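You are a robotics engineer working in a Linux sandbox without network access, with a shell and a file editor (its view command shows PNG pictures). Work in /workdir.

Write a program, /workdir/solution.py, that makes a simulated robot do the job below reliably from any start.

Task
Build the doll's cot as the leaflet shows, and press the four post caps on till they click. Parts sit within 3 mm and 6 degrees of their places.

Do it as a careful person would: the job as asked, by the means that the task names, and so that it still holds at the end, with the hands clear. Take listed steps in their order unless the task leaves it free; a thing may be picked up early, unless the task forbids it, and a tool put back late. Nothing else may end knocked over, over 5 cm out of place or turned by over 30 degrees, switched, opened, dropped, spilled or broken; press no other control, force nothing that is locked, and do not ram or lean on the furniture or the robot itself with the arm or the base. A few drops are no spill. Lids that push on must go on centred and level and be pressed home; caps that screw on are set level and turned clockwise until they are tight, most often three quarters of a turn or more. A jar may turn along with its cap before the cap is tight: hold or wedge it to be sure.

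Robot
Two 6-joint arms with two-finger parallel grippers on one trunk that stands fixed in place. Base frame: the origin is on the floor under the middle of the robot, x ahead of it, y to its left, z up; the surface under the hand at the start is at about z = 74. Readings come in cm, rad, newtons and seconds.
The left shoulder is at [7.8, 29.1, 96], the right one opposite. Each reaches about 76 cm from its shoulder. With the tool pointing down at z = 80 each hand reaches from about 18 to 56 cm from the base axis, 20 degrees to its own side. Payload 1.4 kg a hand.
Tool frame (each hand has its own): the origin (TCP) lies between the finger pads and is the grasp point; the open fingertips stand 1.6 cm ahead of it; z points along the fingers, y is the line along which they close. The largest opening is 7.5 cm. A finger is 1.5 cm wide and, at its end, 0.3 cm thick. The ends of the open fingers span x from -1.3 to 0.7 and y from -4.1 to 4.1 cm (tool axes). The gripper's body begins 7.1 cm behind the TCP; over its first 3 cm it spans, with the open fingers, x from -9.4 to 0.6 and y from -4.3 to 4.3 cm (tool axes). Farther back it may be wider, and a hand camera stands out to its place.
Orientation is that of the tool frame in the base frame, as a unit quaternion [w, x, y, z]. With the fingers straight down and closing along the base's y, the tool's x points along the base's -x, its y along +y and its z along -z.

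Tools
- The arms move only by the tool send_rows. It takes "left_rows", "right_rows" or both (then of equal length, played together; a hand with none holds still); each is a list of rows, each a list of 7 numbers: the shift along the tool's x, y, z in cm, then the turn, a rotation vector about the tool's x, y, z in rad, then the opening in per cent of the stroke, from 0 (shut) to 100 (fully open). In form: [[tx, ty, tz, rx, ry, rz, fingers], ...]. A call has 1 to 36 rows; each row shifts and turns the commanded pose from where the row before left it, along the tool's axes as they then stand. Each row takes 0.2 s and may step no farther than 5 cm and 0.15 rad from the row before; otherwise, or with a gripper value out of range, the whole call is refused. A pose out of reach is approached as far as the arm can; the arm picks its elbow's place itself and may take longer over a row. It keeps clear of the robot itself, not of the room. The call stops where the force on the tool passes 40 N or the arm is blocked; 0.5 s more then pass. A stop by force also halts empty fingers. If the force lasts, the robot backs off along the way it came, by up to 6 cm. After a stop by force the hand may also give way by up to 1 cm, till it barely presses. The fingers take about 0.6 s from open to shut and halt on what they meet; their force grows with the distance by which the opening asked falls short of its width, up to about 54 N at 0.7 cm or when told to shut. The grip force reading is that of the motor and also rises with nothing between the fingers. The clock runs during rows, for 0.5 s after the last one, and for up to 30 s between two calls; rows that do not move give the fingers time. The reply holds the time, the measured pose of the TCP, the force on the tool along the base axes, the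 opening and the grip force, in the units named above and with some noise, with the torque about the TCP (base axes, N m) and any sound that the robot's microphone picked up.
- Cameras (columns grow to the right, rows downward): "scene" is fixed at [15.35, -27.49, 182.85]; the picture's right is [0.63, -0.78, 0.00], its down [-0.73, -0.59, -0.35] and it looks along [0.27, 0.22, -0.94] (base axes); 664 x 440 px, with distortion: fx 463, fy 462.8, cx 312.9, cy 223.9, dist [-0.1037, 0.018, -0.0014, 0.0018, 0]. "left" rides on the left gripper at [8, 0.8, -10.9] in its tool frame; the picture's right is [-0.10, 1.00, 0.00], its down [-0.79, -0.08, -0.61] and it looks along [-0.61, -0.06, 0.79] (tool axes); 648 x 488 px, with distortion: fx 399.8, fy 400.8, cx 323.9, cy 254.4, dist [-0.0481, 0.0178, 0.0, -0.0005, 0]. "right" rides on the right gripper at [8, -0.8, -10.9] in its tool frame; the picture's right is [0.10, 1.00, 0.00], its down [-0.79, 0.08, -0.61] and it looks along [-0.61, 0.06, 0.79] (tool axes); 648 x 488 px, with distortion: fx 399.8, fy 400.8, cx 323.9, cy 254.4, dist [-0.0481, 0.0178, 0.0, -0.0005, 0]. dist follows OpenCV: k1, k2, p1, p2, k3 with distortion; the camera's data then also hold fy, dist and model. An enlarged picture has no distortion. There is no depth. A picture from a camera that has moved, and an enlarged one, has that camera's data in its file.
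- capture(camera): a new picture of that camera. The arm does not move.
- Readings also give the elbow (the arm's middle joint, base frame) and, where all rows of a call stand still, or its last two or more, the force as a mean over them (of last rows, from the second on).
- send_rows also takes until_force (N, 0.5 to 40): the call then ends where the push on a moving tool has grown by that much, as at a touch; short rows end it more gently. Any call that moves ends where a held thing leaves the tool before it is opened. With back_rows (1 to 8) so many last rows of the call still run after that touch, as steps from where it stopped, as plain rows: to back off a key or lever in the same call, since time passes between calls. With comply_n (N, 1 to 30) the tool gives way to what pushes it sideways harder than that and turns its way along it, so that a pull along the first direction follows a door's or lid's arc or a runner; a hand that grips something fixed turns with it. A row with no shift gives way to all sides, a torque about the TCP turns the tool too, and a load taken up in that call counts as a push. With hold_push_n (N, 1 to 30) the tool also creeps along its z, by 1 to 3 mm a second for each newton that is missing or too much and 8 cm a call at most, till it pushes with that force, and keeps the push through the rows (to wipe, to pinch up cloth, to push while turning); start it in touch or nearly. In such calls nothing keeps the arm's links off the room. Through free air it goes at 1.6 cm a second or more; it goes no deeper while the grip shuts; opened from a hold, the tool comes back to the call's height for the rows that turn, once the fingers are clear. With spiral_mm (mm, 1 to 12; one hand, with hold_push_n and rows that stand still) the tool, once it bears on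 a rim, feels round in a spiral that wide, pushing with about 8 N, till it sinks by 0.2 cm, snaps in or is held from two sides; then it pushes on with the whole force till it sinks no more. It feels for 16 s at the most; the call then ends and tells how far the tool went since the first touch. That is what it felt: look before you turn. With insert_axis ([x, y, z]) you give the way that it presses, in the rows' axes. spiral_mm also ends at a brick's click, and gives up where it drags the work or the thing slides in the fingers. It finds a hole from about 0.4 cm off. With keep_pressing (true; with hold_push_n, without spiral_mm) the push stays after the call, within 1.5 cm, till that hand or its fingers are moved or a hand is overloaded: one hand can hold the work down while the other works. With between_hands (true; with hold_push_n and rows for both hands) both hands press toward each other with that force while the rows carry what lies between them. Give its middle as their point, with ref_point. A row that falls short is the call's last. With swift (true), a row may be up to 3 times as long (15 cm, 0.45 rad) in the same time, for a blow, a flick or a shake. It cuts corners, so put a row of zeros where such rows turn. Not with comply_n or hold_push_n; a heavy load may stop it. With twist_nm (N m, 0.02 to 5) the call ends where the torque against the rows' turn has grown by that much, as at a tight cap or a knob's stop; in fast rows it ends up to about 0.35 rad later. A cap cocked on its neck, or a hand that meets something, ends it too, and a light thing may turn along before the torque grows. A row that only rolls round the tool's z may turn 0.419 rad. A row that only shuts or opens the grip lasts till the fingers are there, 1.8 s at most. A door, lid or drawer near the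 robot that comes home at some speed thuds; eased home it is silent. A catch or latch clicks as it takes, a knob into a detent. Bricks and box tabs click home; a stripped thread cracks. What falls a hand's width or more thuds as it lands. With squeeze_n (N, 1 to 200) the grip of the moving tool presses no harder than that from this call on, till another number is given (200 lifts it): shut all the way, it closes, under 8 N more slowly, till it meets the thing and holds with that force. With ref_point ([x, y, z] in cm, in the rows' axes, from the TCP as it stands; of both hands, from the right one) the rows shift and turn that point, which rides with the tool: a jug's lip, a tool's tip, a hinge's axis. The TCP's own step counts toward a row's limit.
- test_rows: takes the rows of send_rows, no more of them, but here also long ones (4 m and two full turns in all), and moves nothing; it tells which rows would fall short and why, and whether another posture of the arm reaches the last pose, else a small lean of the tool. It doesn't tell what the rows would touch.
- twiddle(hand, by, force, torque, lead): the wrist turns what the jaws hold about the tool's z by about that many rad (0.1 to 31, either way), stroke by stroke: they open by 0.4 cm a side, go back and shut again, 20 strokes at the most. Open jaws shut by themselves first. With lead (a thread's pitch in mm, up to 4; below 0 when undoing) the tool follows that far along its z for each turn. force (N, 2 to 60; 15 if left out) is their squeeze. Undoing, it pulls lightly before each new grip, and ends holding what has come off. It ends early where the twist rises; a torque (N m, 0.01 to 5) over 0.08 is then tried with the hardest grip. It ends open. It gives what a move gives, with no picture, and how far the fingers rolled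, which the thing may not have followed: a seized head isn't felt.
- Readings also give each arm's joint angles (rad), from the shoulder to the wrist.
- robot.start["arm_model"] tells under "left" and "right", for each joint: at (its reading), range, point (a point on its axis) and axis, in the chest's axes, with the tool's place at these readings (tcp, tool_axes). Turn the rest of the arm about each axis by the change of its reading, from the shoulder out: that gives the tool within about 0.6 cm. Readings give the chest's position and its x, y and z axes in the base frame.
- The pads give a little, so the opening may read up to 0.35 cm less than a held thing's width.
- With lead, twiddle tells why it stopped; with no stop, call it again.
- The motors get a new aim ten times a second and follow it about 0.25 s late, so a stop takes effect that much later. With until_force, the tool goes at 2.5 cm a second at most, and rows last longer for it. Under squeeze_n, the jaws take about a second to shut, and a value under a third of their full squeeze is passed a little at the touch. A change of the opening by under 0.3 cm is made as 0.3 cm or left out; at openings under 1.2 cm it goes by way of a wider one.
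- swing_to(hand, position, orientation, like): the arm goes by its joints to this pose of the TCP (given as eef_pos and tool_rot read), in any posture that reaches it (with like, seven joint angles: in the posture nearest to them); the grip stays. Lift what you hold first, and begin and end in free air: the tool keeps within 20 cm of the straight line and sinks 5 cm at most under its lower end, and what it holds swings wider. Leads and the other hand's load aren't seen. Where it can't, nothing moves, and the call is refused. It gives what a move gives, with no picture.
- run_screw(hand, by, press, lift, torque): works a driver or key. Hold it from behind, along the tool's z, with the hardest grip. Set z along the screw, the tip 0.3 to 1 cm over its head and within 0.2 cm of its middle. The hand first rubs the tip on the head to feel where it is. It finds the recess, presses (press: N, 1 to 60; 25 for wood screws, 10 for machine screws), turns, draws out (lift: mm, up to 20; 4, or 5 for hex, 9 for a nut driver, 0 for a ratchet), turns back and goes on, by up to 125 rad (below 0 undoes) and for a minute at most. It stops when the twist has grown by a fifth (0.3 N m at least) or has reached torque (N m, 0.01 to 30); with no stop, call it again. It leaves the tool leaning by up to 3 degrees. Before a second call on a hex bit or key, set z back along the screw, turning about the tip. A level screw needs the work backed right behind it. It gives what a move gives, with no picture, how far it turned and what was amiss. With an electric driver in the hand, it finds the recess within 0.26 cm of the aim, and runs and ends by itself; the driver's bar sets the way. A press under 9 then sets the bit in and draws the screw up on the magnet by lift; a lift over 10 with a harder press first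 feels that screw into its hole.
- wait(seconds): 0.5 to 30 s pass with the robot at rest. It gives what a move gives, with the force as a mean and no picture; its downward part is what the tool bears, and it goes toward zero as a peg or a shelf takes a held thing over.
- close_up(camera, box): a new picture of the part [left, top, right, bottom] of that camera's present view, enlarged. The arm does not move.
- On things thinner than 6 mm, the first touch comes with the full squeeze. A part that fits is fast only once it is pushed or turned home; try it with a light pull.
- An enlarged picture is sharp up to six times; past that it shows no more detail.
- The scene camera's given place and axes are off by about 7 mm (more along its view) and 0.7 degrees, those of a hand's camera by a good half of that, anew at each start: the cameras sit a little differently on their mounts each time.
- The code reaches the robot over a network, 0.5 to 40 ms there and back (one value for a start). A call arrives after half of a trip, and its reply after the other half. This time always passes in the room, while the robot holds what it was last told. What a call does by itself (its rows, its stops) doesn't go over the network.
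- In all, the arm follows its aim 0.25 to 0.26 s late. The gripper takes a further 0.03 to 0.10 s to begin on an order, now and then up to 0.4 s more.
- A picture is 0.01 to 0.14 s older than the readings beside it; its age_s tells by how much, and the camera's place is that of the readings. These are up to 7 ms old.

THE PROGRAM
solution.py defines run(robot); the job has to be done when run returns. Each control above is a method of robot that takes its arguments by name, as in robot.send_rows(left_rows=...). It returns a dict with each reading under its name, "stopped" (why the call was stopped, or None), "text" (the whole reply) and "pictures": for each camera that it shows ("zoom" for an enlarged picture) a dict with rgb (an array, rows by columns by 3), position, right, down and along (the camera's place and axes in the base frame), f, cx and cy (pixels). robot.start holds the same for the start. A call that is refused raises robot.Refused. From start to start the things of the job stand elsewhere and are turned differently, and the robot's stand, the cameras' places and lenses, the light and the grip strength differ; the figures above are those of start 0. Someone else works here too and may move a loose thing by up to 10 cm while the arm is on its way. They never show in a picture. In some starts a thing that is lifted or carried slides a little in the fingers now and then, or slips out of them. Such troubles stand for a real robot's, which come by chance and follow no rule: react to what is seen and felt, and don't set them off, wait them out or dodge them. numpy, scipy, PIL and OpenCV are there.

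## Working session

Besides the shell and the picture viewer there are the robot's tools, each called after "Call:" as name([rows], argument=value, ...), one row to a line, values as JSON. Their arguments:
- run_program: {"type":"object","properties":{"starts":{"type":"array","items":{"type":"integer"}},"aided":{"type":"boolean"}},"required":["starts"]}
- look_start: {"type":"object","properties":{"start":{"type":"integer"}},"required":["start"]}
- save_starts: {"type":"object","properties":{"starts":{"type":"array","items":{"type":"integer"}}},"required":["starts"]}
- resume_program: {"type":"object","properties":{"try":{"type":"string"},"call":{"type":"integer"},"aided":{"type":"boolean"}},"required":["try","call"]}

Start 0 reads:
t: 0.0
left_eef_pos: [29.9, 14.61, 100.01]
left_tool_rot: [0.003, 0.002, 1.0, -0.01]
left_ft_force: [0.4, 0.2, 0.5]
left_moment: [-0.03, -0.03, 0.02]
left_opening: 7.5
left_finger_force: 0.0
left_joint angles: [0.492, 0.18, 0.0, 1.548, 1.398, 1.557, 0.487]
left_elbow: [11.92, 26.79, 121.99]
right_eef_pos: [26.36, -7.63, 99.89]
right_tool_rot: [0.004, -0.002, 1.0, -0.001]
right_ft_force: [2.0, 0.1, 0.2]
right_moment: [-0.01, 0.0, 0.02]
right_opening: 7.5
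right_finger_force: 0.1
right_joint angles: [0.738, 0.234, 0.0, 1.487, 1.415, 1.578, 0.735]
right_elbow: [12.01, -24.51, 121.71]
chest position: [-0.0, 0.0, 96.0]
chest axes: [[1.0, 0.0, 0.0], [0.0, 1.0, 0.0], [0.0, 0.0, 1.0]]
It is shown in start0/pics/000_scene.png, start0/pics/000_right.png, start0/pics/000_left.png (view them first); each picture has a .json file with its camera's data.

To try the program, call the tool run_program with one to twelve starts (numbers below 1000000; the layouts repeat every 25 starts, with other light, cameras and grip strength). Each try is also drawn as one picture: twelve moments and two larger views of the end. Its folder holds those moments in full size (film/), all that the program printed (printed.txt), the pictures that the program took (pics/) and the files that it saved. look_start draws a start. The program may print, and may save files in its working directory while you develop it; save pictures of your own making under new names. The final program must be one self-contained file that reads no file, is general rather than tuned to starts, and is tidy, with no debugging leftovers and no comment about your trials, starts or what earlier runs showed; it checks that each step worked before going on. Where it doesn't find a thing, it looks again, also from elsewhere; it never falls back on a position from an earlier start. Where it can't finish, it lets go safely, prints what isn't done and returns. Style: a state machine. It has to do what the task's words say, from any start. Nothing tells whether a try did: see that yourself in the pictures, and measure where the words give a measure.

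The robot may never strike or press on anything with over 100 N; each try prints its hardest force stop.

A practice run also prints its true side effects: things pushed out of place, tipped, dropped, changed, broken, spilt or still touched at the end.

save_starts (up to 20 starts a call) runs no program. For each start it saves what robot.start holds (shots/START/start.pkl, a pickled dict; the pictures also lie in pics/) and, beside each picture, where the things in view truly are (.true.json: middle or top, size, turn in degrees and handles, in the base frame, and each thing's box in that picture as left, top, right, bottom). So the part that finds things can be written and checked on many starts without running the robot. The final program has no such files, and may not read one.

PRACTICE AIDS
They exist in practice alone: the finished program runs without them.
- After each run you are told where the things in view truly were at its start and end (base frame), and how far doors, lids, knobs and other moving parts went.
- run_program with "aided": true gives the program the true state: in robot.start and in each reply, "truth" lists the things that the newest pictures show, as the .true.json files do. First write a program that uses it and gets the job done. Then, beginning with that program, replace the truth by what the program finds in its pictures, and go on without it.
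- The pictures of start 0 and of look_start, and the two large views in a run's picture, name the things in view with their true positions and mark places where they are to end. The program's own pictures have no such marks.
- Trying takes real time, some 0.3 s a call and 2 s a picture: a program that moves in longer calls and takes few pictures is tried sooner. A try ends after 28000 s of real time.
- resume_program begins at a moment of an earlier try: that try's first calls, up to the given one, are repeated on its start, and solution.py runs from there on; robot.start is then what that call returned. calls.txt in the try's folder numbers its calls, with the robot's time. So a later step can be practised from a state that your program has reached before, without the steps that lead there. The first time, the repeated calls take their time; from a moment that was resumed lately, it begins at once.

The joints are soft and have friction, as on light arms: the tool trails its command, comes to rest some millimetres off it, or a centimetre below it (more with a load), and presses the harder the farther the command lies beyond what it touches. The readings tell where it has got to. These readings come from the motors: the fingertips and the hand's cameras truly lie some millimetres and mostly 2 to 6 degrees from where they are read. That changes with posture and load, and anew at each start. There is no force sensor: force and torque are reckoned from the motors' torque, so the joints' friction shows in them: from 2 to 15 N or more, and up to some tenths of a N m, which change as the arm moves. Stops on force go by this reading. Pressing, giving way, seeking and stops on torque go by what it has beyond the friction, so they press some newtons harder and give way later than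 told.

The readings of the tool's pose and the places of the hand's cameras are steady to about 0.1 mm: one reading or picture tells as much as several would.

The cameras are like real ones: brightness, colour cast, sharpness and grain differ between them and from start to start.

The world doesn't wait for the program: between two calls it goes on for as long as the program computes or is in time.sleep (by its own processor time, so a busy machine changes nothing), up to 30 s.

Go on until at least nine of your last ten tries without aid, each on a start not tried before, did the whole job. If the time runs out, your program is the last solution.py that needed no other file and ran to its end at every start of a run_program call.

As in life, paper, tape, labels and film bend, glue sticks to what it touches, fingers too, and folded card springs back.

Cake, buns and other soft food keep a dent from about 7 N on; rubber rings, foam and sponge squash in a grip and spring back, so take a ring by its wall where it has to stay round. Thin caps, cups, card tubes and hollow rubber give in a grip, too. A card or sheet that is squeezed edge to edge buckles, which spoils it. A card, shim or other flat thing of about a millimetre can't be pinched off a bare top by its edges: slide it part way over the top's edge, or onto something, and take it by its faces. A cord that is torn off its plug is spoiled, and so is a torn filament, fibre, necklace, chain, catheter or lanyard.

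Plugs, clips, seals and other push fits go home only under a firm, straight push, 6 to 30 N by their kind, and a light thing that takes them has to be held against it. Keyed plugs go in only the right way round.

```bash
cd /workdir; ls -laR . | head -60; for f in start0/pics/*.json; do echo $f; cat $f; echo; done; nproc; free -g; python3 -c "import cv2, scipy, numpy; print(cv2.__version__, scipy.__version__, numpy.__version__)"
```

```text
.:
total 16
drwxr-xr-x  4 agent agent 4096 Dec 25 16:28 .
drwxr-xr-x 22 root  root  4096 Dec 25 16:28 ..
drwxr-xr-x  2 agent agent 4096 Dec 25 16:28 pics
drwxr-xr-x  3 agent agent 4096 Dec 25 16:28 start0

./pics:
total 8
drwxr-xr-x 2 agent agent 4096 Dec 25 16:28 .
drwxr-xr-x 4 agent agent 4096 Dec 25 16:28 ..

./start0:
total 12
drwxr-xr-x 3 agent agent 4096 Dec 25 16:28 .
drwxr-xr-x 4 agent agent 4096 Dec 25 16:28 ..
drwxr-xr-x 2 agent agent 4096 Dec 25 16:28 pics

./start0/pics:
total 1208
drwxr-xr-x 2 agent agent   4096 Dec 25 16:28 .
drwxr-xr-x 3 agent agent   4096 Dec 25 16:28 ..
-rw-r--r-- 1 agent agent    274 Jan  1  1970 000_left.json
-rw-r--r-- 1 agent agent 322709 Jan  1  1970 000_left.png
-rw-r--r-- 1 agent agent    271 Jan  1  1970 000_right.json
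-rw-r--r-- 1 agent agent 428913 Jan  1  1970 000_right.png
-rw-r--r-- 1 agent agent    275 Jan  1  1970 000_scene.json
-rw-r--r-- 1 agent agent 460739 Jan  1  1970 000_scene.png
start0/pics/000_left.json
{"position": [21.84, 15.65, 111.06], "right": [0.1002, 0.9948, -0.0196], "down": [0.7815, -0.0666, 0.6203], "along": [0.6158, -0.0774, -0.7841], "f": 399.8, "cx": 323.9, "cy": 254.4, "fy": 400.8, "dist": [-0.0481, 0.0178, 0.0, -0.0005, 0], "model": "radial", "age_s": 0.035}
start0/pics/000_right.json
{"position": [18.22, -8.48, 110.74], "right": [-0.1024, 0.9947, -0.0023], "down": [0.7803, 0.0818, 0.62], "along": [0.6169, 0.0616, -0.7846], "f": 399.8, "cx": 323.9, "cy": 254.4, "fy": 400.8, "dist": [-0.0481, 0.0178, 0.0, -0.0005, 0], "model": "radial", "age_s": 0.021}
start0/pics/000_scene.json
{"position": [15.35, -27.49, 182.85], "right": [0.6267, -0.7792, 0.0], "down": [-0.7294, -0.5867, -0.3518], "along": [0.2741, 0.2205, -0.9361], "f": 463.0, "cx": 312.9, "cy": 223.9, "fy": 462.8, "dist": [-0.1037, 0.018, -0.0014, 0.0018, 0], "model": "radial", "age_s": 0.038}
2
               total        used        free      shared  buff/cache   available
Mem:               3           0           3           0           0           3
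Swap:              0           0           0
4.12.0 1.16.1 2.3.5
```

View /workdir/start0/pics/000_scene.png

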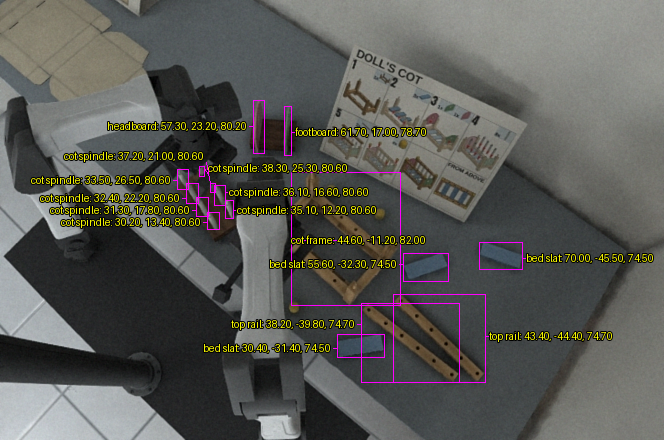

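View /workdir/start0/pics/000_right.png

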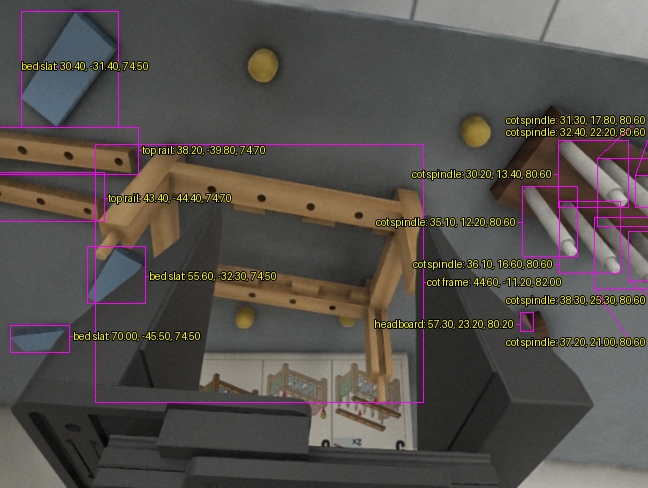

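View /workdir/start0/pics/000_left.png

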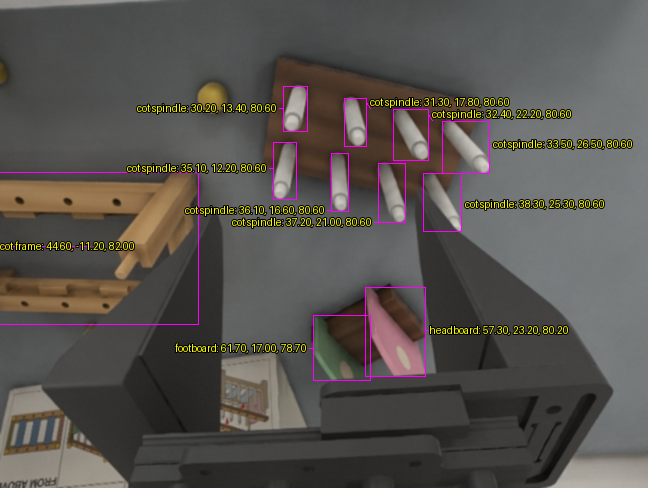

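Call:
save_starts(starts=[0,1,2,3,4,5,6,7,8,9,10,11,12])

```text
shots/0: start.pkl, pics/000_scene.true.json, pics/000_right.true.json, pics/000_left.true.json
shots/1: start.pkl, pics/000_scene.true.json, pics/000_right.true.json, pics/000_left.true.json
shots/2: start.pkl, pics/000_scene.true.json, pics/000_right.true.json, pics/000_left.true.json
shots/3: start.pkl, pics/000_scene.true.json, pics/000_right.true.json, pics/000_left.true.json
shots/4: start.pkl, pics/000_scene.true.json, pics/000_right.true.json, pics/000_left.true.json
shots/5: start.pkl, pics/000_scene.true.json, pics/000_right.true.json, pics/000_left.true.json
shots/6: start.pkl, pics/000_scene.true.json, pics/000_right.true.json, pics/000_left.true.json
shots/7: start.pkl, pics/000_scene.true.json, pics/000_right.true.json, pics/000_left.true.json
shots/8: start.pkl, pics/000_scene.true.json, pics/000_right.true.json, pics/000_left.true.json
shots/9: start.pkl, pics/000_scene.true.json, pics/000_right.true.json, pics/000_left.true.json
shots/10: start.pkl, pics/000_scene.true.json, pics/000_right.true.json, pics/000_left.true.json
shots/11: start.pkl, pics/000_scene.true.json, pics/000_right.true.json, pics/000_left.true.json
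shots/12: start.pkl, pics/000_scene.true.json, pics/000_right.true.json, pics/000_left.true.json
```

Call:
look_start(start=1)

```text
t: 0.0
left_eef_pos: [29.06, 16.42, 100.05]
left_tool_rot: [0.004, 0.002, 1.0, -0.007]
left_ft_force: [0.3, 0.3, 0.9]
left_moment: [0.0, -0.02, -0.01]
left_opening: 7.5
left_finger_force: 0.0
left_joint angles: [0.454, 0.12, 0.0, 1.616, 1.393, 1.562, 0.452]
left_elbow: [10.6, 27.73, 122.2]
right_eef_pos: [28.59, -43.1, 99.71]
right_tool_rot: [0.001, 0.003, 1.0, -0.006]
right_ft_force: [1.1, 0.0, 0.2]
right_moment: [0.0, 0.01, 0.02]
right_opening: 7.5
right_finger_force: 0.1
right_joint angles: [-0.447, 0.101, 0.0, 1.651, 1.382, 1.581, -0.442]
right_elbow: [10.18, -32.02, 122.28]
chest position: [-0.01, 0.0, 96.0]
chest axes: [[1.0, 0.0, 0.0], [0.0, 1.0, 0.0], [0.0, 0.0, 1.0]]
pictures: runs/002_start1/pics/000_scene.png, runs/002_start1/pics/000_right.png, runs/002_start1/pics/000_left.png
```

```bash
cd /workdir; ls -R shots/0 runs; cat shots/0/pics/000_scene.true.json; echo; python3 -c "
import pickle
d=pickle.load(open('shots/0/start.pkl','rb'))
for k,v in d.items():
    if k=='pictures':
        for c,p in v.items(): print(c,{a:(b if a!='rgb' else b.shape) for a,b in p.items()})
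    else: print(k,v)
"
```

```text
runs:
002_start1

runs/002_start1:
pics

runs/002_start1/pics:
000_left.json
000_left.png
000_right.json
000_right.png
000_scene.json
000_scene.png

shots/0:
pics
start.pkl

shots/0/pics:
000_left.json
000_left.png
000_left.true.json
000_right.json
000_right.png
000_right.true.json
000_scene.json
000_scene.png
000_scene.true.json
{"time_s": 0.0, "things": [{"name": "cot frame", "centre": [44.6, -11.2, 82.0], "size": [26.0, 15.0, 16.0], "yaw": -93.0, "tilt": 0, "foot_top_z": [74.0, 90.0], "box": [291, 172, 400, 305]}, {"name": "bed slat", "centre": [55.6, -32.3, 74.5], "size": [3.6, 10.4, 1.0], "yaw": -122.0, "tilt": 0, "foot_top_z": [74.0, 75.0], "box": [403, 253, 448, 281]}, {"name": "bed slat", "centre": [30.4, -31.4, 74.5], "size": [3.6, 10.4, 1.0], "yaw": -132.0, "tilt": 0, "foot_top_z": [74.0, 75.0], "box": [337, 334, 384, 357]}, {"name": "bed slat", "centre": [70.0, -45.5, 74.5], "size": [3.6, 10.4, 1.0], "yaw": -161.0, "tilt": 0, "foot_top_z": [74.0, 75.0], "box": [479, 242, 522, 269]}, {"name": "headboard", "centre": [57.3, 23.2, 80.2], "size": [0.6, 11.5, 10.8], "yaw": -55.0, "tilt": 0, "foot_top_z": [74.8, 85.6], "box": [253, 100, 264, 153]}, {"name": "footboard", "centre": [61.7, 17.0, 78.7], "size": [0.6, 11.5, 7.8], "yaw": -55.0, "tilt": 0, "foot_top_z": [74.8, 82.6], "box": [284, 106, 291, 155]}, {"name": "cot spindle", "centre": [33.5, 26.5, 80.6], "size": [1.2, 1.2, 10.7], "yaw": 166.0, "tilt": 0, "foot_top_z": [75.3, 86.0], "box": [177, 169, 188, 189]}, {"name": "cot spindle", "centre": [32.4, 22.2, 80.6], "size": [1.2, 1.2, 10.7], "yaw": 166.0, "tilt": 0, "foot_top_z": [75.3, 86.0], "box": [186, 183, 198, 203]}, {"name": "cot spindle", "centre": [31.3, 17.8, 80.6], "size": [1.2, 1.2, 10.7], "yaw": 166.0, "tilt": 0, "foot_top_z":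 [75.3, 86.0], "box": [196, 197, 208, 216]}, {"name": "cot spindle", "centre": [30.2, 13.4, 80.6], "size": [1.2, 1.2, 10.7], "yaw": 166.0, "tilt": 0, "foot_top_z": [75.3, 86.0], "box": [207, 212, 219, 229]}, {"name": "cot spindle", "centre": [38.3, 25.3, 80.6], "size": [1.2, 1.2, 10.7], "yaw": 166.0, "tilt": 0, "foot_top_z": [75.3, 86.0], "box": [199, 166, 204, 176]}, {"name": "cot spindle", "centre": [37.2, 21.0, 80.6], "size": [1.2, 1.2, 10.7], "yaw": 166.0, "tilt": 0, "foot_top_z": [75.3, 86.0], "box": [210, 183, 215, 192]}, {"name": "cot spindle", "centre": [36.1, 16.6, 80.6], "size": [1.2, 1.2, 10.7], "yaw": 166.0, "tilt": 0, "foot_top_z": [75.3, 86.0], "box": [214, 185, 225, 205]}, {"name": "cot spindle", "centre": [35.1, 12.2, 80.6], "size": [1.2, 1.2, 10.7], "yaw": 166.0, "tilt": 0, "foot_top_z": [75.3, 86.0], "box": [225, 200, 233, 218]}, {"name": "top rail", "centre": [38.2, -39.8, 74.7], "size": [26.0, 2.2, 1.4], "yaw": -90.0, "tilt": 0, "foot_top_z": [74.0, 75.4], "box": [361, 303, 459, 382]}, {"name": "top rail", "centre": [43.4, -44.4, 74.7], "size": [26.0, 2.2, 1.4], "yaw": -96.0, "tilt": 0, "foot_top_z": [74.0, 75.4], "box": [393, 294, 485, 382]}]}
stopped None
text t: 0.0
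left_eef_pos: [29.9, 14.61, 100.01]
left_tool_rot: [0.003, 0.002, 1.0, -0.01]
left_ft_force: [0.4, 0.2, 0.5]
left_moment: [-0.03, -0.03, 0.02]
left_opening: 7.5
left_finger_force: 0.0
left_joint angles: [0.492, 0.18, 0.0, 1.548, 1.398, 1.557, 0.487]
left_elbow: [11.92, 26.79, 121.99]
right_eef_pos: [26.36, -7.63, 99.89]
right_tool_rot: [0.004, -0.002, 1.0, -0.001]
right_ft_force: [2.0, 0.1, 0.2]
right_moment: [-0.01, 0.0, 0.02]
right_opening: 7.5
right_finger_force: 0.1
right_joint angles: [0.738, 0.234, 0.0, 1.487, 1.415, 1.578, 0.735]
right_elbow: [12.01, -24.51, 121.71]
chest position: [-0.0, 0.0, 96.0]
chest axes: [[1.0, 0.0, 0.0], [0.0, 1.0, 0.0], [0.0, 0.0, 1.0]]
t 0.0
left_eef_pos [29.9, 14.61, 100.01]
left_tool_rot [0.003, 0.002, 1.0, -0.01]
left_ft_force [0.4, 0.2, 0.5]
left_moment [-0.03, -0.03, 0.02]
left_opening 7.5
left_finger_force 0.0
left_joint angles [0.492, 0.18, 0.0, 1.548, 1.398, 1.557, 0.487]
left_elbow [11.92, 26.79, 121.99]
right_eef_pos [26.36, -7.63, 99.89]
right_tool_rot [0.004, -0.002, 1.0, -0.001]
right_ft_force [2.0, 0.1, 0.2]
right_moment [-0.01, 0.0, 0.02]
right_opening 7.5
right_finger_force 0.1
right_joint angles [0.738, 0.234, 0.0, 1.487, 1.415, 1.578, 0.735]
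right_elbow [12.01, -24.51, 121.71]
chest position [-0.0, 0.0, 96.0]
chest axes [[1.0, 0.0, 0.0], [0.0, 1.0, 0.0], [0.0, 0.0, 1.0]]
scene {'position': array([ 15.35, -27.49, 182.85]), 'right': array([ 0.6267, -0.7792,  0.    ]), 'down': array([-0.7294, -0.5867, -0.3518]), 'along': array([ 0.2741,  0.2205, -0.9361]), 'f': 463.0, 'cx': 312.9, 'cy': 223.9, 'fy': 462.8, 'dist': array([-0.1037,  0.018 , -0.0014,  0.0018,  0.    ]), 'model': 'radial', 'age_s': 0.038, 'rgb': (440, 664, 3)}
right {'position': array([ 18.22,  -8.48, 110.74]), 'right': array([-0.1024,  0.9947, -0.0023]), 'down': array([0.7803, 0.0818, 0.62  ]), 'along': array([ 0.6169,  0.0616, -0.7846]), 'f': 399.8, 'cx': 323.9, 'cy': 254.4, 'fy': 400.8, 'dist': array([-0.0481,  0.0178,  0.    , -0.0005,  0.    ]), 'model': 'radial', 'age_s': 0.021, 'rgb': (488, 648, 3)}
left {'position': array([ 21.84,  15.65, 111.06]), 'right': array([ 0.1002,  0.9948, -0.0196]), 'down': array([ 0.7815, -0.0666,  0.6203]), 'along': array([ 0.6158, -0.0774, -0.7841]), 'f': 399.8, 'cx': 323.9, 'cy': 254.4, 'fy': 400.8, 'dist': array([-0.0481,  0.0178,  0.    , -0.0005,  0.    ]), 'model': 'radial', 'age_s': 0.035, 'rgb': (488, 648, 3)}
arm_model {'left': {'at': [0.49131, 0.17907, 0.0, 1.54758, 1.39871, 1.55631, 0.48764], 'range': [[-2.58309, 3.01942], [-1.53589, 2.05949], [0.0, 0.0], [0.03491, 3.05433], [-1.53589, 1.53589], [0.03491, 3.10669], [-2.05949, 2.05949]], 'point': [[6.0, 30.0, -4.09], [7.76, 29.05, 0.0], [7.76, 29.05, 0.0], [11.91, 26.84, 25.98], [34.07, 14.98, 28.1], [37.66, 13.06, 20.77], [34.2, 14.85, 17.17]], 'axis': [[0.0, 0.0, -1.0], [0.4718, 0.8817, 0.0], [0.0, 0.0, 0.0], [0.4718, 0.8817, 0.0], [0.4718, 0.8817, 0.0], [0.8816, -0.4717, 0.0162], [-0.0074, 0.0203, 0.9998]], 'slides': [False, False, False, False, False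, False, False], 'tcp': [29.9, 14.6, 4.04], 'tool_axes': [[-1.0, 0.0037, -0.0075], [0.0039, 0.9998, -0.0203], [0.0074, -0.0203, -0.9998]]}, 'right': {'at': [0.73862, 0.23405, 0.0, 1.4865, 1.41529, 1.57743, 0.73426], 'range': [[-2.58309, 3.01942], [-1.53589, 2.05949], [0.0, 0.0], [0.03491, 3.05433], [-1.53589, 1.53589], [0.03491, 3.10669], [-2.05949, 2.05949]], 'point': [[6.0, -30.0, -4.09], [7.48, -28.65, 0.0], [7.48, -28.65, 0.0], [12.01, -24.53, 25.68], [30.58, -7.62, 27.96], [33.53, -4.93, 20.58], [30.64, -7.59, 17.03]], 'axis': [[0.0, 0.0, 1.0], [-0.6732, 0.7394, 0.0], [0.0, 0.0, 0.0], [-0.6732, 0.7394, 0.0], [-0.6732, 0.7394, 0.0], [-0.7394, -0.6732, -0.0057], [0.0087, -0.0011, -1.0]], 'slides': [False, False, False, False, False, False, False], 'tcp': [26.36, -7.63, 3.89], 'tool_axes': [[-1.0, -0.0043, -0.0087], [-0.0043, 1.0, -0.0012], [0.0087, -0.0011, -1.0]]}}
```

View /workdir/runs/002_start1/pics/000_scene.png

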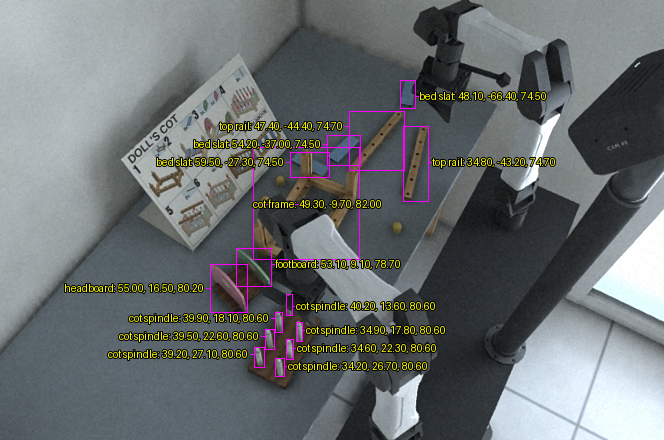

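Call:
save_starts(starts=[13,14,15,16,17,18,19,20,21,22,23,24])

```text
shots/13: start.pkl, pics/000_scene.true.json, pics/000_right.true.json, pics/000_left.true.json
shots/14: start.pkl, pics/000_scene.true.json, pics/000_right.true.json, pics/000_left.true.json
shots/15: start.pkl, pics/000_scene.true.json, pics/000_right.true.json, pics/000_left.true.json
shots/16: start.pkl, pics/000_scene.true.json, pics/000_right.true.json, pics/000_left.true.json
shots/17: start.pkl, pics/000_scene.true.json, pics/000_right.true.json, pics/000_left.true.json
shots/18: start.pkl, pics/000_scene.true.json, pics/000_right.true.json, pics/000_left.true.json
shots/19: start.pkl, pics/000_scene.true.json, pics/000_right.true.json, pics/000_left.true.json
shots/20: start.pkl, pics/000_scene.true.json, pics/000_right.true.json, pics/000_left.true.json
shots/21: start.pkl, pics/000_scene.true.json, pics/000_right.true.json, pics/000_left.true.json
shots/22: start.pkl, pics/000_scene.true.json, pics/000_right.true.json, pics/000_left.true.json
shots/23: start.pkl, pics/000_scene.true.json, pics/000_right.true.json, pics/000_left.true.json
shots/24: start.pkl, pics/000_scene.true.json, pics/000_right.true.json, pics/000_left.true.json
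```

```bash
cd /workdir; mkdir -p tools view; cat > tools/mont.py <<'E'
import sys, cv2, numpy as np
def mont(files, out, cols=3, scale=1.0, labels=None):
    ims=[cv2.imread(f) if isinstance(f,str) else f for f in files]
    h=max(i.shape[0] for i in ims); w=max(i.shape[1] for i in ims)
    rows=(len(ims)+cols-1)//cols
    M=np.zeros((rows*h,cols*w,3),np.uint8)
    for k,i in enumerate(ims):
        i=i.copy()
        lab=labels[k] if labels else (files[k][-32:] if isinstance(files[k],str) else str(k))
        cv2.putText(i,lab,(4,14),0,0.5,(0,255,255),1)
        M[k//cols*h:k//cols*h+i.shape[0],k%cols*w:k%cols*w+i.shape[1]]=i
    if scale!=1: M=cv2.resize(M,None,fx=scale,fy=scale,interpolation=cv2.INTER_AREA if scale<1 else cv2.INTER_CUBIC)
    cv2.imwrite(out,M)
if __name__=='__main__':
    mont(sys.argv[4:],sys.argv[1],int(sys.argv[2]),float(sys.argv[3]))
E
python3 tools/mont.py view/a.png 3 1 $(for i in 0 2 3 4 5 6 7 8 9; do echo shots/$i/pics/000_scene.png; done)
```

```text
(no output)
```

View /workdir/view/a.png

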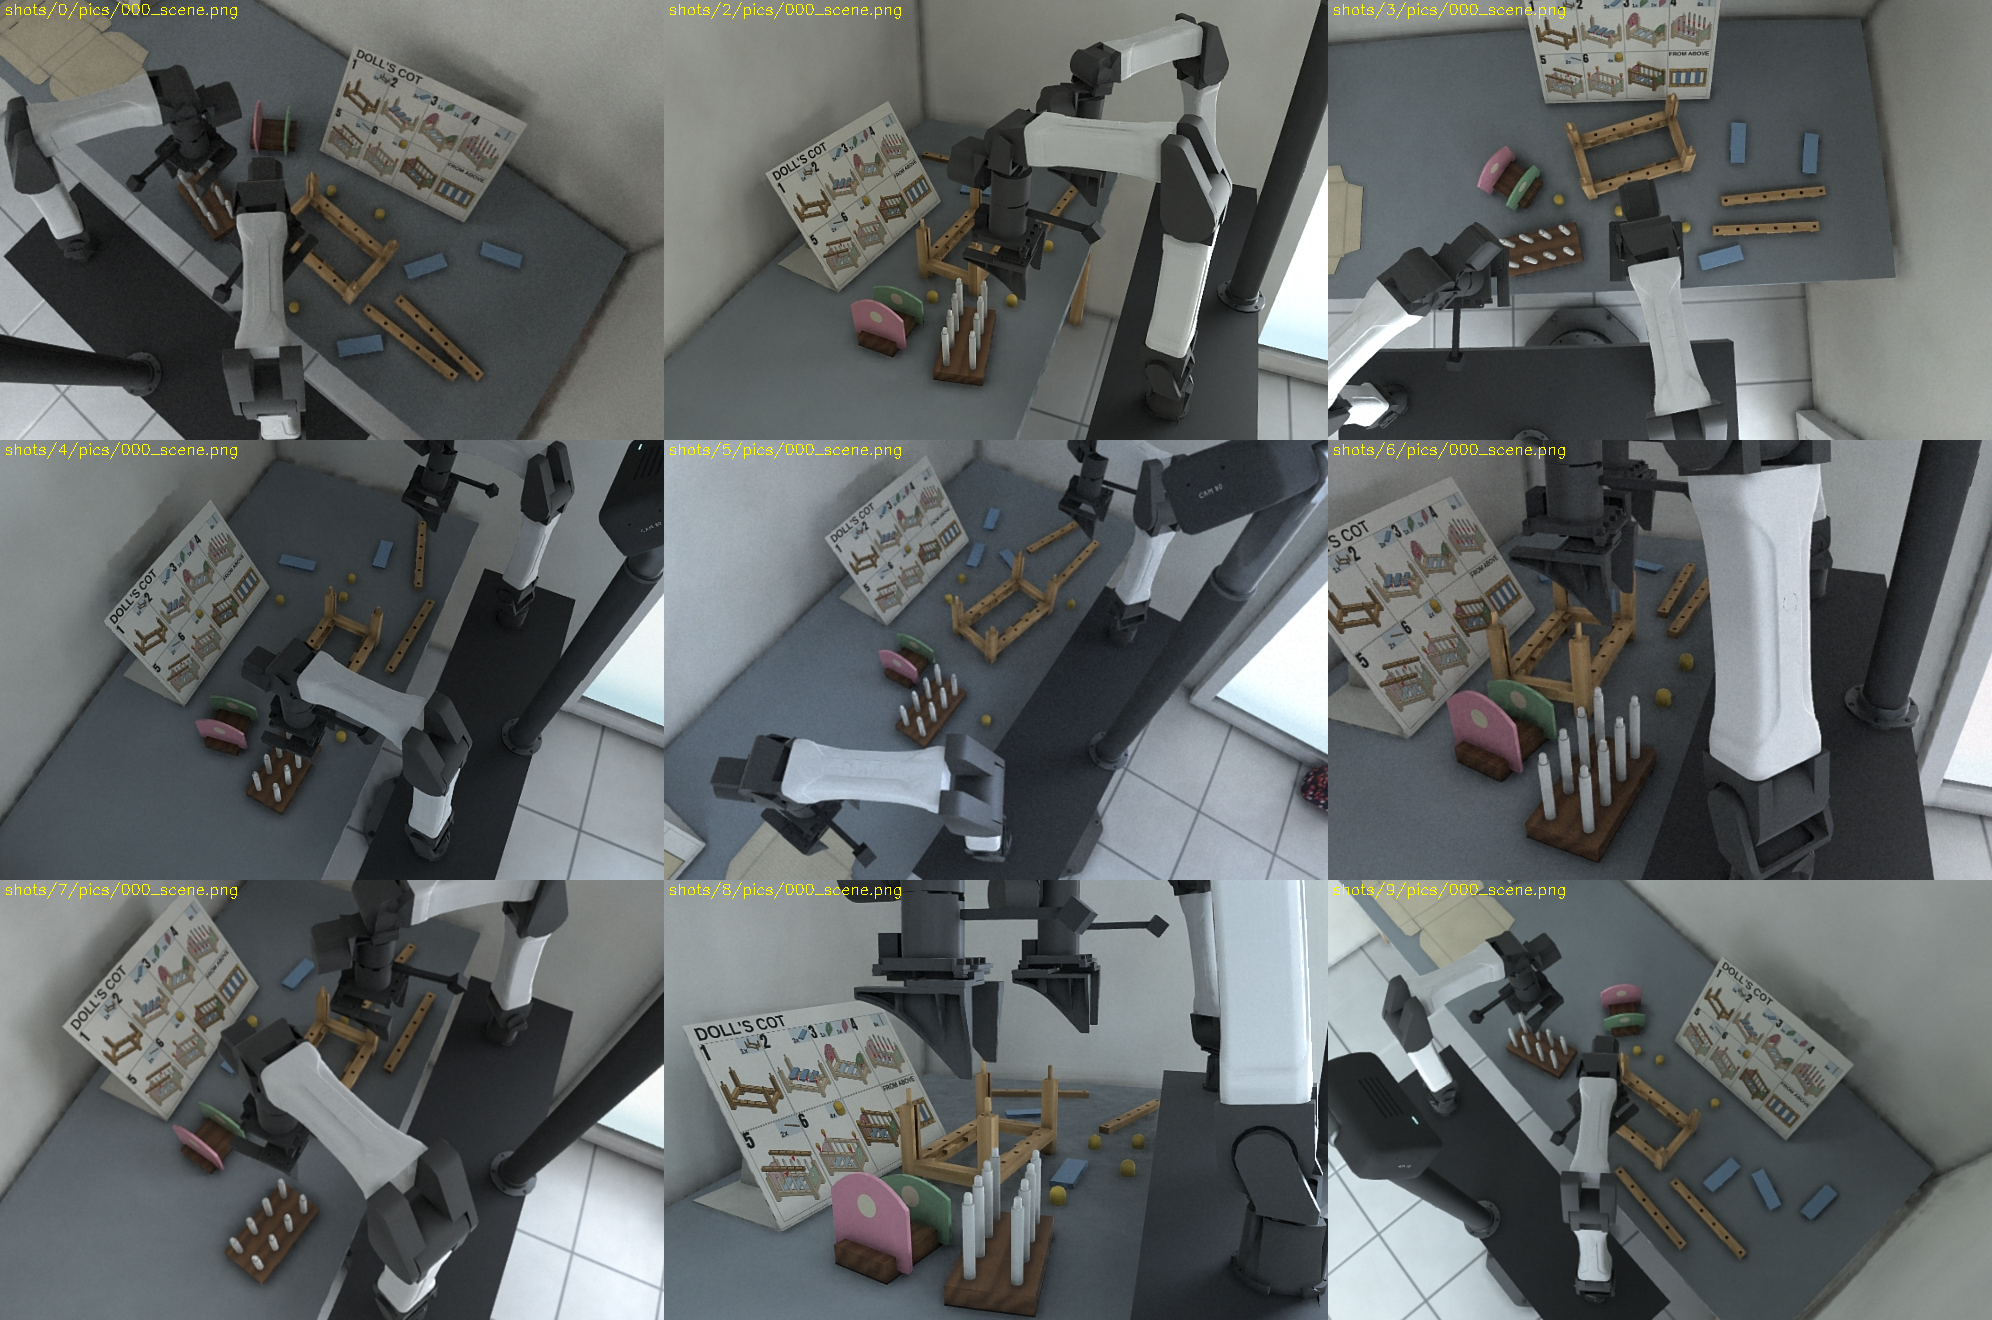

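```bash
cd /workdir; cat > tools/lay.py <<'E'
import json,pickle,numpy as np
for s in range(25):
    d=pickle.load(open(f'shots/{s}/start.pkl','rb'))
    th={}
    for c in ['scene','left','right']:
        for t in json.load(open(f'shots/{s}/pics/000_{c}.true.json'))['things']:
            th[(t['name'],tuple(t['centre']))]=t
    out=f"{s:2d} cam{np.round(d['pictures']['scene']['position']).astype(int)} "
    for n,a in [('cot frame','F'),('headboard','H'),('footboard','Fo'),('top rail','R'),('bed slat','S')]:
        for k,t in th.items():
            if k[0]==n: out+=f"{a}({t['centre'][0]:.0f},{t['centre'][1]:.0f},{t['yaw']:.0f}) "
    sp=[t for k,t in th.items() if k[0]=='cot spindle']
    if sp: out+=f"Sp{len(sp)}({np.mean([t['centre'][0] for t in sp]):.0f},{np.mean([t['centre'][1] for t in sp]):.0f},{sp[0]['yaw']:.0f}) "
    out+=str({(k[0],tuple(t['size']),tuple(t['foot_top_z'])) for k,t in th.items() if k[0] not in ['cot frame','headboard','footboard','top rail','bed slat','cot spindle']})
    print(out)
sz=set()
for s in range(25):
    for c in ['scene','left','right']:
        for t in json.load(open(f'shots/{s}/pics/000_{c}.true.json'))['things']:
            sz.add((t['name'],tuple(t['size']),tuple(t['foot_top_z'])))
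for x in sorted(sz): print(x)
E
python3 tools/lay.py
cat > solution.py <<'E'
def run(robot):
    r = robot.close_up(camera="scene", box=[10, 120, 290, 350])
    r = robot.close_up(camera="scene", box=[20, 140, 130, 250])
    r = robot.close_up(camera="scene", box=[100, 130, 210, 240])
    r = robot.close_up(camera="scene", box=[170, 115, 280, 225])
    r = robot.close_up(camera="scene", box=[70, 220, 180, 330])
    r = robot.close_up(camera="scene", box=[150, 200, 260, 310])
    r = robot.close_up(camera="scene", box=[225, 170, 405, 320])
    r = robot.close_up(camera="scene", box=[160, 270, 400, 439])
    r = robot.close_up(camera="scene", box=[380, 200, 500, 310])
    print(r["text"])
    print({k:v for k,v in r["pictures"]["zoom"].items() if k!="rgb"}, r["pictures"]["zoom"]["rgb"].shape)
E
```

```text
 0 cam[ 15 -27 183] F(45,-11,-93) H(57,23,-55) Fo(62,17,-55) R(38,-40,-90) R(43,-44,-96) S(56,-32,-122) S(30,-31,-132) S(70,-46,-161) Sp8(34,19,166) set()
 1 cam[  7  56 197] F(49,-10,94) H(55,16,-105) Fo(53,9,-105) R(35,-43,105) R(47,-44,-94) S(60,-27,87) S(54,-37,171) S(48,-66,-163) Sp8(37,20,-176) set()
 2 cam[ 13  91 159] F(53,-7,-97) H(60,26,-92) Fo(60,18,-92) R(39,-34,-97) R(73,-46,177) S(56,-40,-92) S(62,-33,101) Sp8(44,21,-168) {('post cap', (2.3, 2.3, 2.4), (74.0, 76.4))}
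 3 cam[ 28 -25 184] F(61,-23,104) H(58,9,-125) Fo(53,3,-125) R(42,-55,-90) R(49,-58,-86) S(35,-44,-167) S(60,-68,-100) S(63,-50,84) Sp8(39,-1,-169) set()
 4 cam[ 15  64 196] F(43,-5,-94) H(57,25,-81) Fo(58,17,-81) R(35,-51,106) R(28,-23,-95) S(59,2,-50) S(66,-33,-82) S(45,-46,7) Sp8(41,25,176) set()
 5 cam[  2  43 177] F(37,-25,-102) H(50,6,-86) Fo(51,-2,-86) R(30,-56,-96) R(41,-65,71) S(47,-46,63) S(58,-42,-162) S(64,-60,18) Sp8(37,10,180) set()
 6 cam[  8  60 126] F(42,-14,91) H(44,11,-102) Fo(42,4,-102) R(27,-42,-95) R(32,-49,-90) S(45,-39,-160) S(59,-49,-53) S(44,-60,-106) Sp8(28,13,174) set()
 7 cam[ 17  42 170] F(38,-10,-94) H(54,18,-99) Fo(52,11,-99) R(36,-45,81) R(25,-31,85) S(58,-8,168) S(57,-36,170) S(53,-51,-176) Sp8(33,26,168) set()
 8 cam[ 16  71 110] F(43,-11,82) H(46,21,-103) Fo(44,14,-103) R(22,-48,68) R(46,-60,13) S(29,-12,176) S(44,-43,116) S(43,-34,115) Sp8(32,16,-174) set()
 9 cam[  8 -40 221] F(43,-4,-82) H(62,27,-124) Fo(58,20,-124) R(38,-34,-90) R(29,-23,-92) S(49,-29,90) S(54,-40,-18) S(62,-51,-90) Sp8(36,31,-161) set()
10 cam[ -5  94 163] F(51,-7,92) H(60,31,-95) Fo(60,23,-95) R(48,-38,104) R(39,-29,90) S(70,-8,-1) S(59,-33,-116) S(72,-46,42) Sp8(41,29,-162) set()
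11 cam[ 17  46 178] F(48,-12,-166) H(58,18,-92) Fo(58,10,-92) R(36,-48,-97) R(44,-48,-84) S(60,-29,-33) S(63,-45,-62) S(52,-62,37) Sp8(40,18,-169) set()
12 cam[ 13 -35 217] F(53,-4,90) H(57,24,-97) Fo(56,17,-97) R(38,-38,71) R(52,-42,97) S(63,-26,-86) S(66,-34,-112) S(64,-47,21) Sp8(43,31,-179) set()
13 cam[ 15  48 174] F(43,-7,-4) H(63,14,-82) Fo(64,6,-82) R(37,-46,-87) R(44,-44,-92) S(55,-36,-100) S(33,-22,87) S(64,-17,-161) Sp8(40,19,-168) set()
14 cam[ 23 -25 188] F(54,-6,3) H(58,26,-119) Fo(54,20,-119) R(42,-35,-90) R(49,-55,-5) S(46,-28,2) S(65,-37,-89) S(54,-44,-117) Sp8(37,29,175) set()
15 cam[ -1  -3 214] F(46,-3,8) H(56,21,-119) Fo(53,14,-119) R(34,-40,-91) R(29,-42,-91) S(43,-30,-83) S(56,-36,-109) S(44,-42,14) Sp8(35,20,177) set()
16 cam[ 29  53 147] F(48,-11,180) H(47,17,-83) Fo(48,9,-83) R(31,-50,-89) R(44,-52,-70) S(59,-42,-137) S(26,-32,-4) S(59,-55,-90) Sp8(31,13,161) set()
17 cam[ 16 -17 186] F(40,-23,-91) H(55,10,-115) Fo(51,3,-115) R(25,-49,-108) R(34,-57,88) S(55,-30,-22) S(47,-52,-125) S(46,-69,67) Sp8(33,12,-174) set()
18 cam[ 27  48 177] F(59,-16,8) H(63,13,-58) Fo(67,6,-58) R(43,-62,97) R(51,-41,-84) S(63,-39,-83) S(75,-48,120) S(65,-63,54) Sp8(48,11,166) set()
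19 cam[ -3 -56 216] F(41,-18,0) H(51,19,-86) Fo(52,12,-86) R(32,-49,-91) R(36,-43,-87) S(46,-34,-52) S(39,-65,-22) S(50,-47,-79) Sp8(34,17,165) set()
20 cam[  8  62 187] F(49,-20,-38) H(60,13,-96) Fo(60,5,-96) R(45,-51,-102) R(34,-59,-94) S(65,-38,-100) S(57,-50,74) S(63,-62,-92) Sp8(45,15,-171) set()
21 cam[ 19  46 176] F(50,-14,-152) H(67,13,-97) Fo(66,6,-97) R(70,-49,-87) R(46,-58,85) S(57,-64,-76) S(49,-33,-109) S(58,-41,-86) Sp8(45,12,-160) set()
22 cam[ 25  48 142] F(42,-24,-90) H(51,10,-92) Fo(51,2,-92) R(30,-57,-89) R(39,-55,93) S(54,-41,-7) S(60,-59,-140) Sp8(36,0,173) {('post cap', (2.3, 2.3, 2.4), (74.0, 76.4))}
23 cam[ 21 -31 201] F(48,-22,-94) H(62,8,-112) Fo(60,1,-112) R(44,-60,-93) R(52,-71,-90) S(61,-41,-77) S(56,-50,-77) S(61,-66,50) Sp8(45,11,-173) set()
24 cam[ 22  56 140] F(42,-20,-90) H(52,8,-102) Fo(50,1,-102) R(32,-48,-90) R(37,-47,87) S(24,-24,-27) S(62,-48,-71) S(47,-57,132) Sp8(33,14,-146) set()
('bed slat', (3.6, 10.4, 1.0), (74.0, 75.0))
('cot frame', (26.0, 15.0, 16.0), (74.0, 90.0))
('cot spindle', (1.2, 1.2, 10.7), (75.3, 86.0))
('footboard', (0.6, 11.5, 7.8), (74.8, 82.6))
('headboard', (0.6, 11.5, 10.8), (74.8, 85.6))
('post cap', (2.3, 2.3, 2.4), (74.0, 76.4))
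('top rail', (26.0, 2.2, 1.4), (74.0, 75.4))
```

Call:
run_program(starts=[8], aided=true)

```text
start 8: the program ran to its end; ended at 0 s after 9 calls; force stops 0; side effects: none; picture: runs/004_start8/film.png
truly, at the start (base frame, cm): cot frame middle [42.8, -10.8, 82.0], turned 82.0 degrees; bed slat middle [29.3, -12.5, 74.5], turned 176.0 degrees; bed slat middle [43.7, -43.4, 74.5], turned 116.0 degrees; bed slat middle [42.9, -33.8, 74.5], turned 115.0 degrees; headboard middle [46.1, 21.1, 80.2], turned -103.0 degrees; footboard middle [44.3, 13.7, 78.7], turned -103.0 degrees; cot spindle middle [28.4, 22.7, 80.6], turned -174.0 degrees; cot spindle middle [28.8, 18.2, 80.6], turned -174.0 degrees; cot spindle middle [29.3, 13.8, 80.6], turned -174.0 degrees; cot spindle middle [29.8, 9.3, 80.6], turned -174.0 degrees; cot spindle middle [33.3, 23.2, 80.6], turned -174.0 degrees; cot spindle middle [33.8, 18.8, 80.6], turned -174.0 degrees; cot spindle middle [34.3, 14.3, 80.6], turned -174.0 degrees; cot spindle middle [34.7, 9.8, 80.6], turned -174.0 degrees; top rail middle [21.9, -47.6, 74.7], turned 68.0 degrees; top rail middle [46.4, -60.0, 74.7], turned 13.0 degrees
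truly, at the end (base frame, cm): cot frame middle [42.8, -10.8, 82.0], turned 82.0 degrees; bed slat middle [29.3, -12.5, 74.5], turned 176.0 degrees; bed slat middle [43.7, -43.4, 74.5], turned 116.0 degrees; bed slat middle [42.9, -33.8, 74.5], turned 115.0 degrees; headboard middle [46.1, 21.1, 80.2], turned -103.0 degrees; footboard middle [44.3, 13.7, 78.7], turned -103.0 degrees; cot spindle middle [28.4, 22.7, 80.6], turned -174.0 degrees; cot spindle middle [28.8, 18.2, 80.6], turned -174.0 degrees; cot spindle middle [29.3, 13.8, 80.6], turned -174.0 degrees; cot spindle middle [29.8, 9.3, 80.6], turned -174.0 degrees; cot spindle middle [33.3, 23.2, 80.6], turned -174.0 degrees; cot spindle middle [33.8, 18.8, 80.6], turned -174.0 degrees; cot spindle middle [34.3, 14.3, 80.6], turned -174.0 degrees; cot spindle middle [34.7, 9.8, 80.6], turned -174.0 degrees; top rail middle [21.9, -47.6, 74.7], turned 68.0 degrees; top rail middle [46.4, -60.0, 74.7], turned 13.0 degrees
3.95 times; it has an f, cx and cy of its own
{'position': array([ 15.5 ,  71.37, 109.82]), 'right': array([-0.9452, -0.3265,  0.    ]), 'down': array([-0.0874,  0.2529, -0.9635]), 'along': array([ 0.3146, -0.9107, -0.2676]), 'f': 2231.9, 'cx': -175.4, 'cy': 95.0, 'age_s': 0.091} (441, 664, 3)
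```

```bash
cd /workdir; ls runs/004_start8 runs/004_start8/pics; cat runs/004_start8/calls.txt; python3 tools/mont.py view/a.png 3 1 runs/004_start8/pics/*zoom*.png
```

```text
runs/004_start8:
calls.txt
film
film.png
pics
printed.txt
solution.py

runs/004_start8/pics:
000_left.json
000_left.png
000_right.json
000_right.png
000_scene.json
000_scene.png
001_zoom.json
001_zoom.png
002_zoom.json
002_zoom.png
003_zoom.json
003_zoom.png
004_zoom.json
004_zoom.png
005_zoom.json
005_zoom.png
006_zoom.json
006_zoom.png
007_zoom.json
007_zoom.png
008_zoom.json
008_zoom.png
009_zoom.json
009_zoom.png
1 0.0 s close_up
2 0.1 s close_up
3 0.1 s close_up
4 0.1 s close_up
5 0.1 s close_up
6 0.1 s close_up
7 0.2 s close_up
8 0.2 s close_up
9 0.2 s close_up
```

View /workdir/view/a.png

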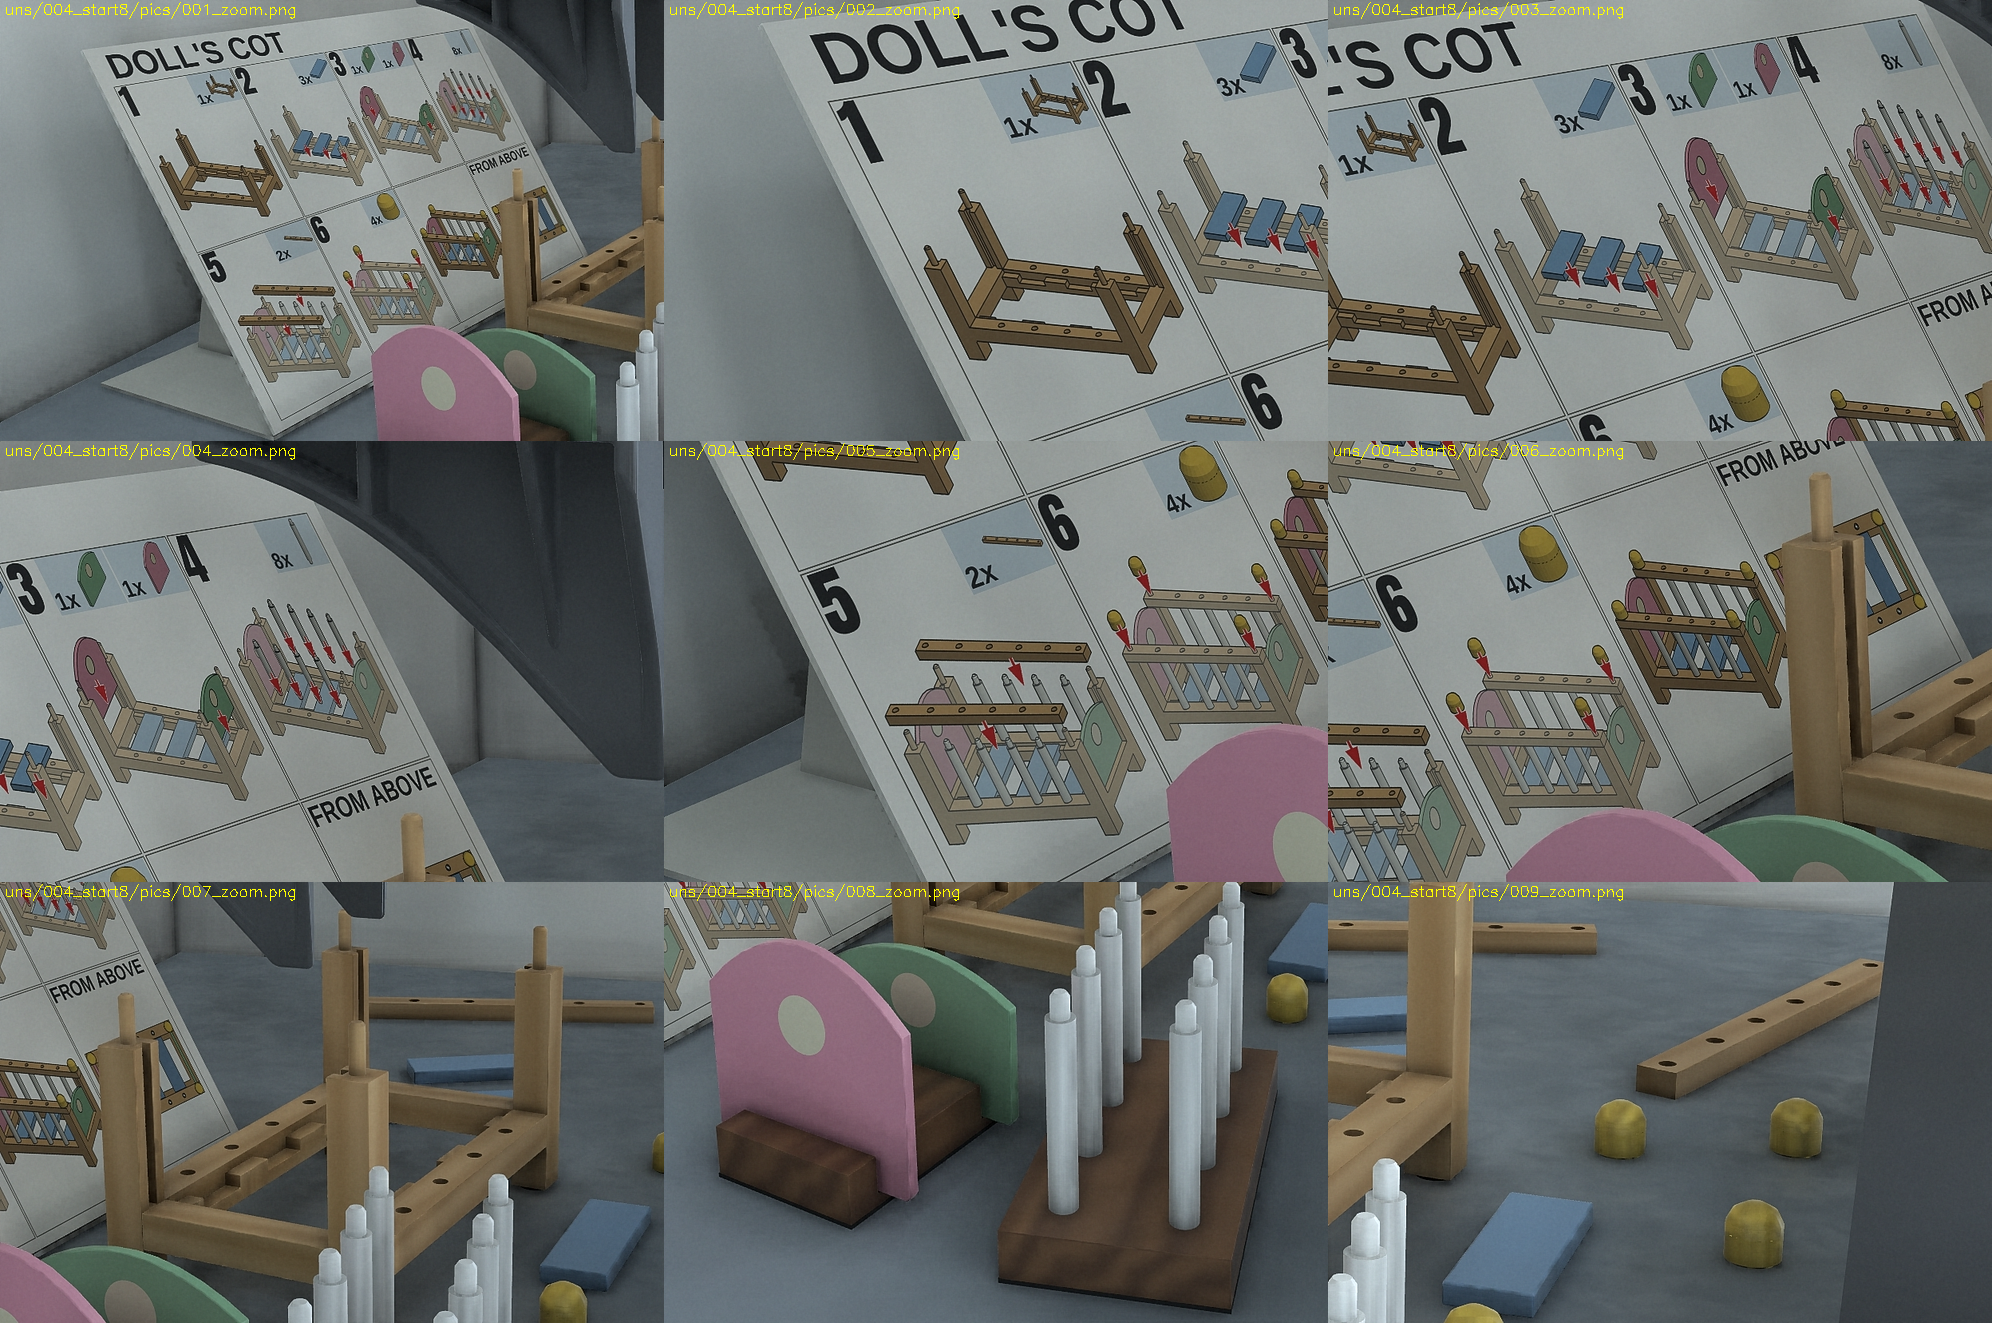

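Call:
save_starts(starts=[25,50,28,33,43])

```text
shots/25: start.pkl, pics/000_scene.true.json, pics/000_right.true.json, pics/000_left.true.json
shots/50: start.pkl, pics/000_scene.true.json, pics/000_right.true.json, pics/000_left.true.json
shots/28: start.pkl, pics/000_scene.true.json, pics/000_right.true.json, pics/000_left.true.json
shots/33: start.pkl, pics/000_scene.true.json, pics/000_right.true.json, pics/000_left.true.json
shots/43: start.pkl, pics/000_scene.true.json, pics/000_right.true.json, pics/000_left.true.json
```

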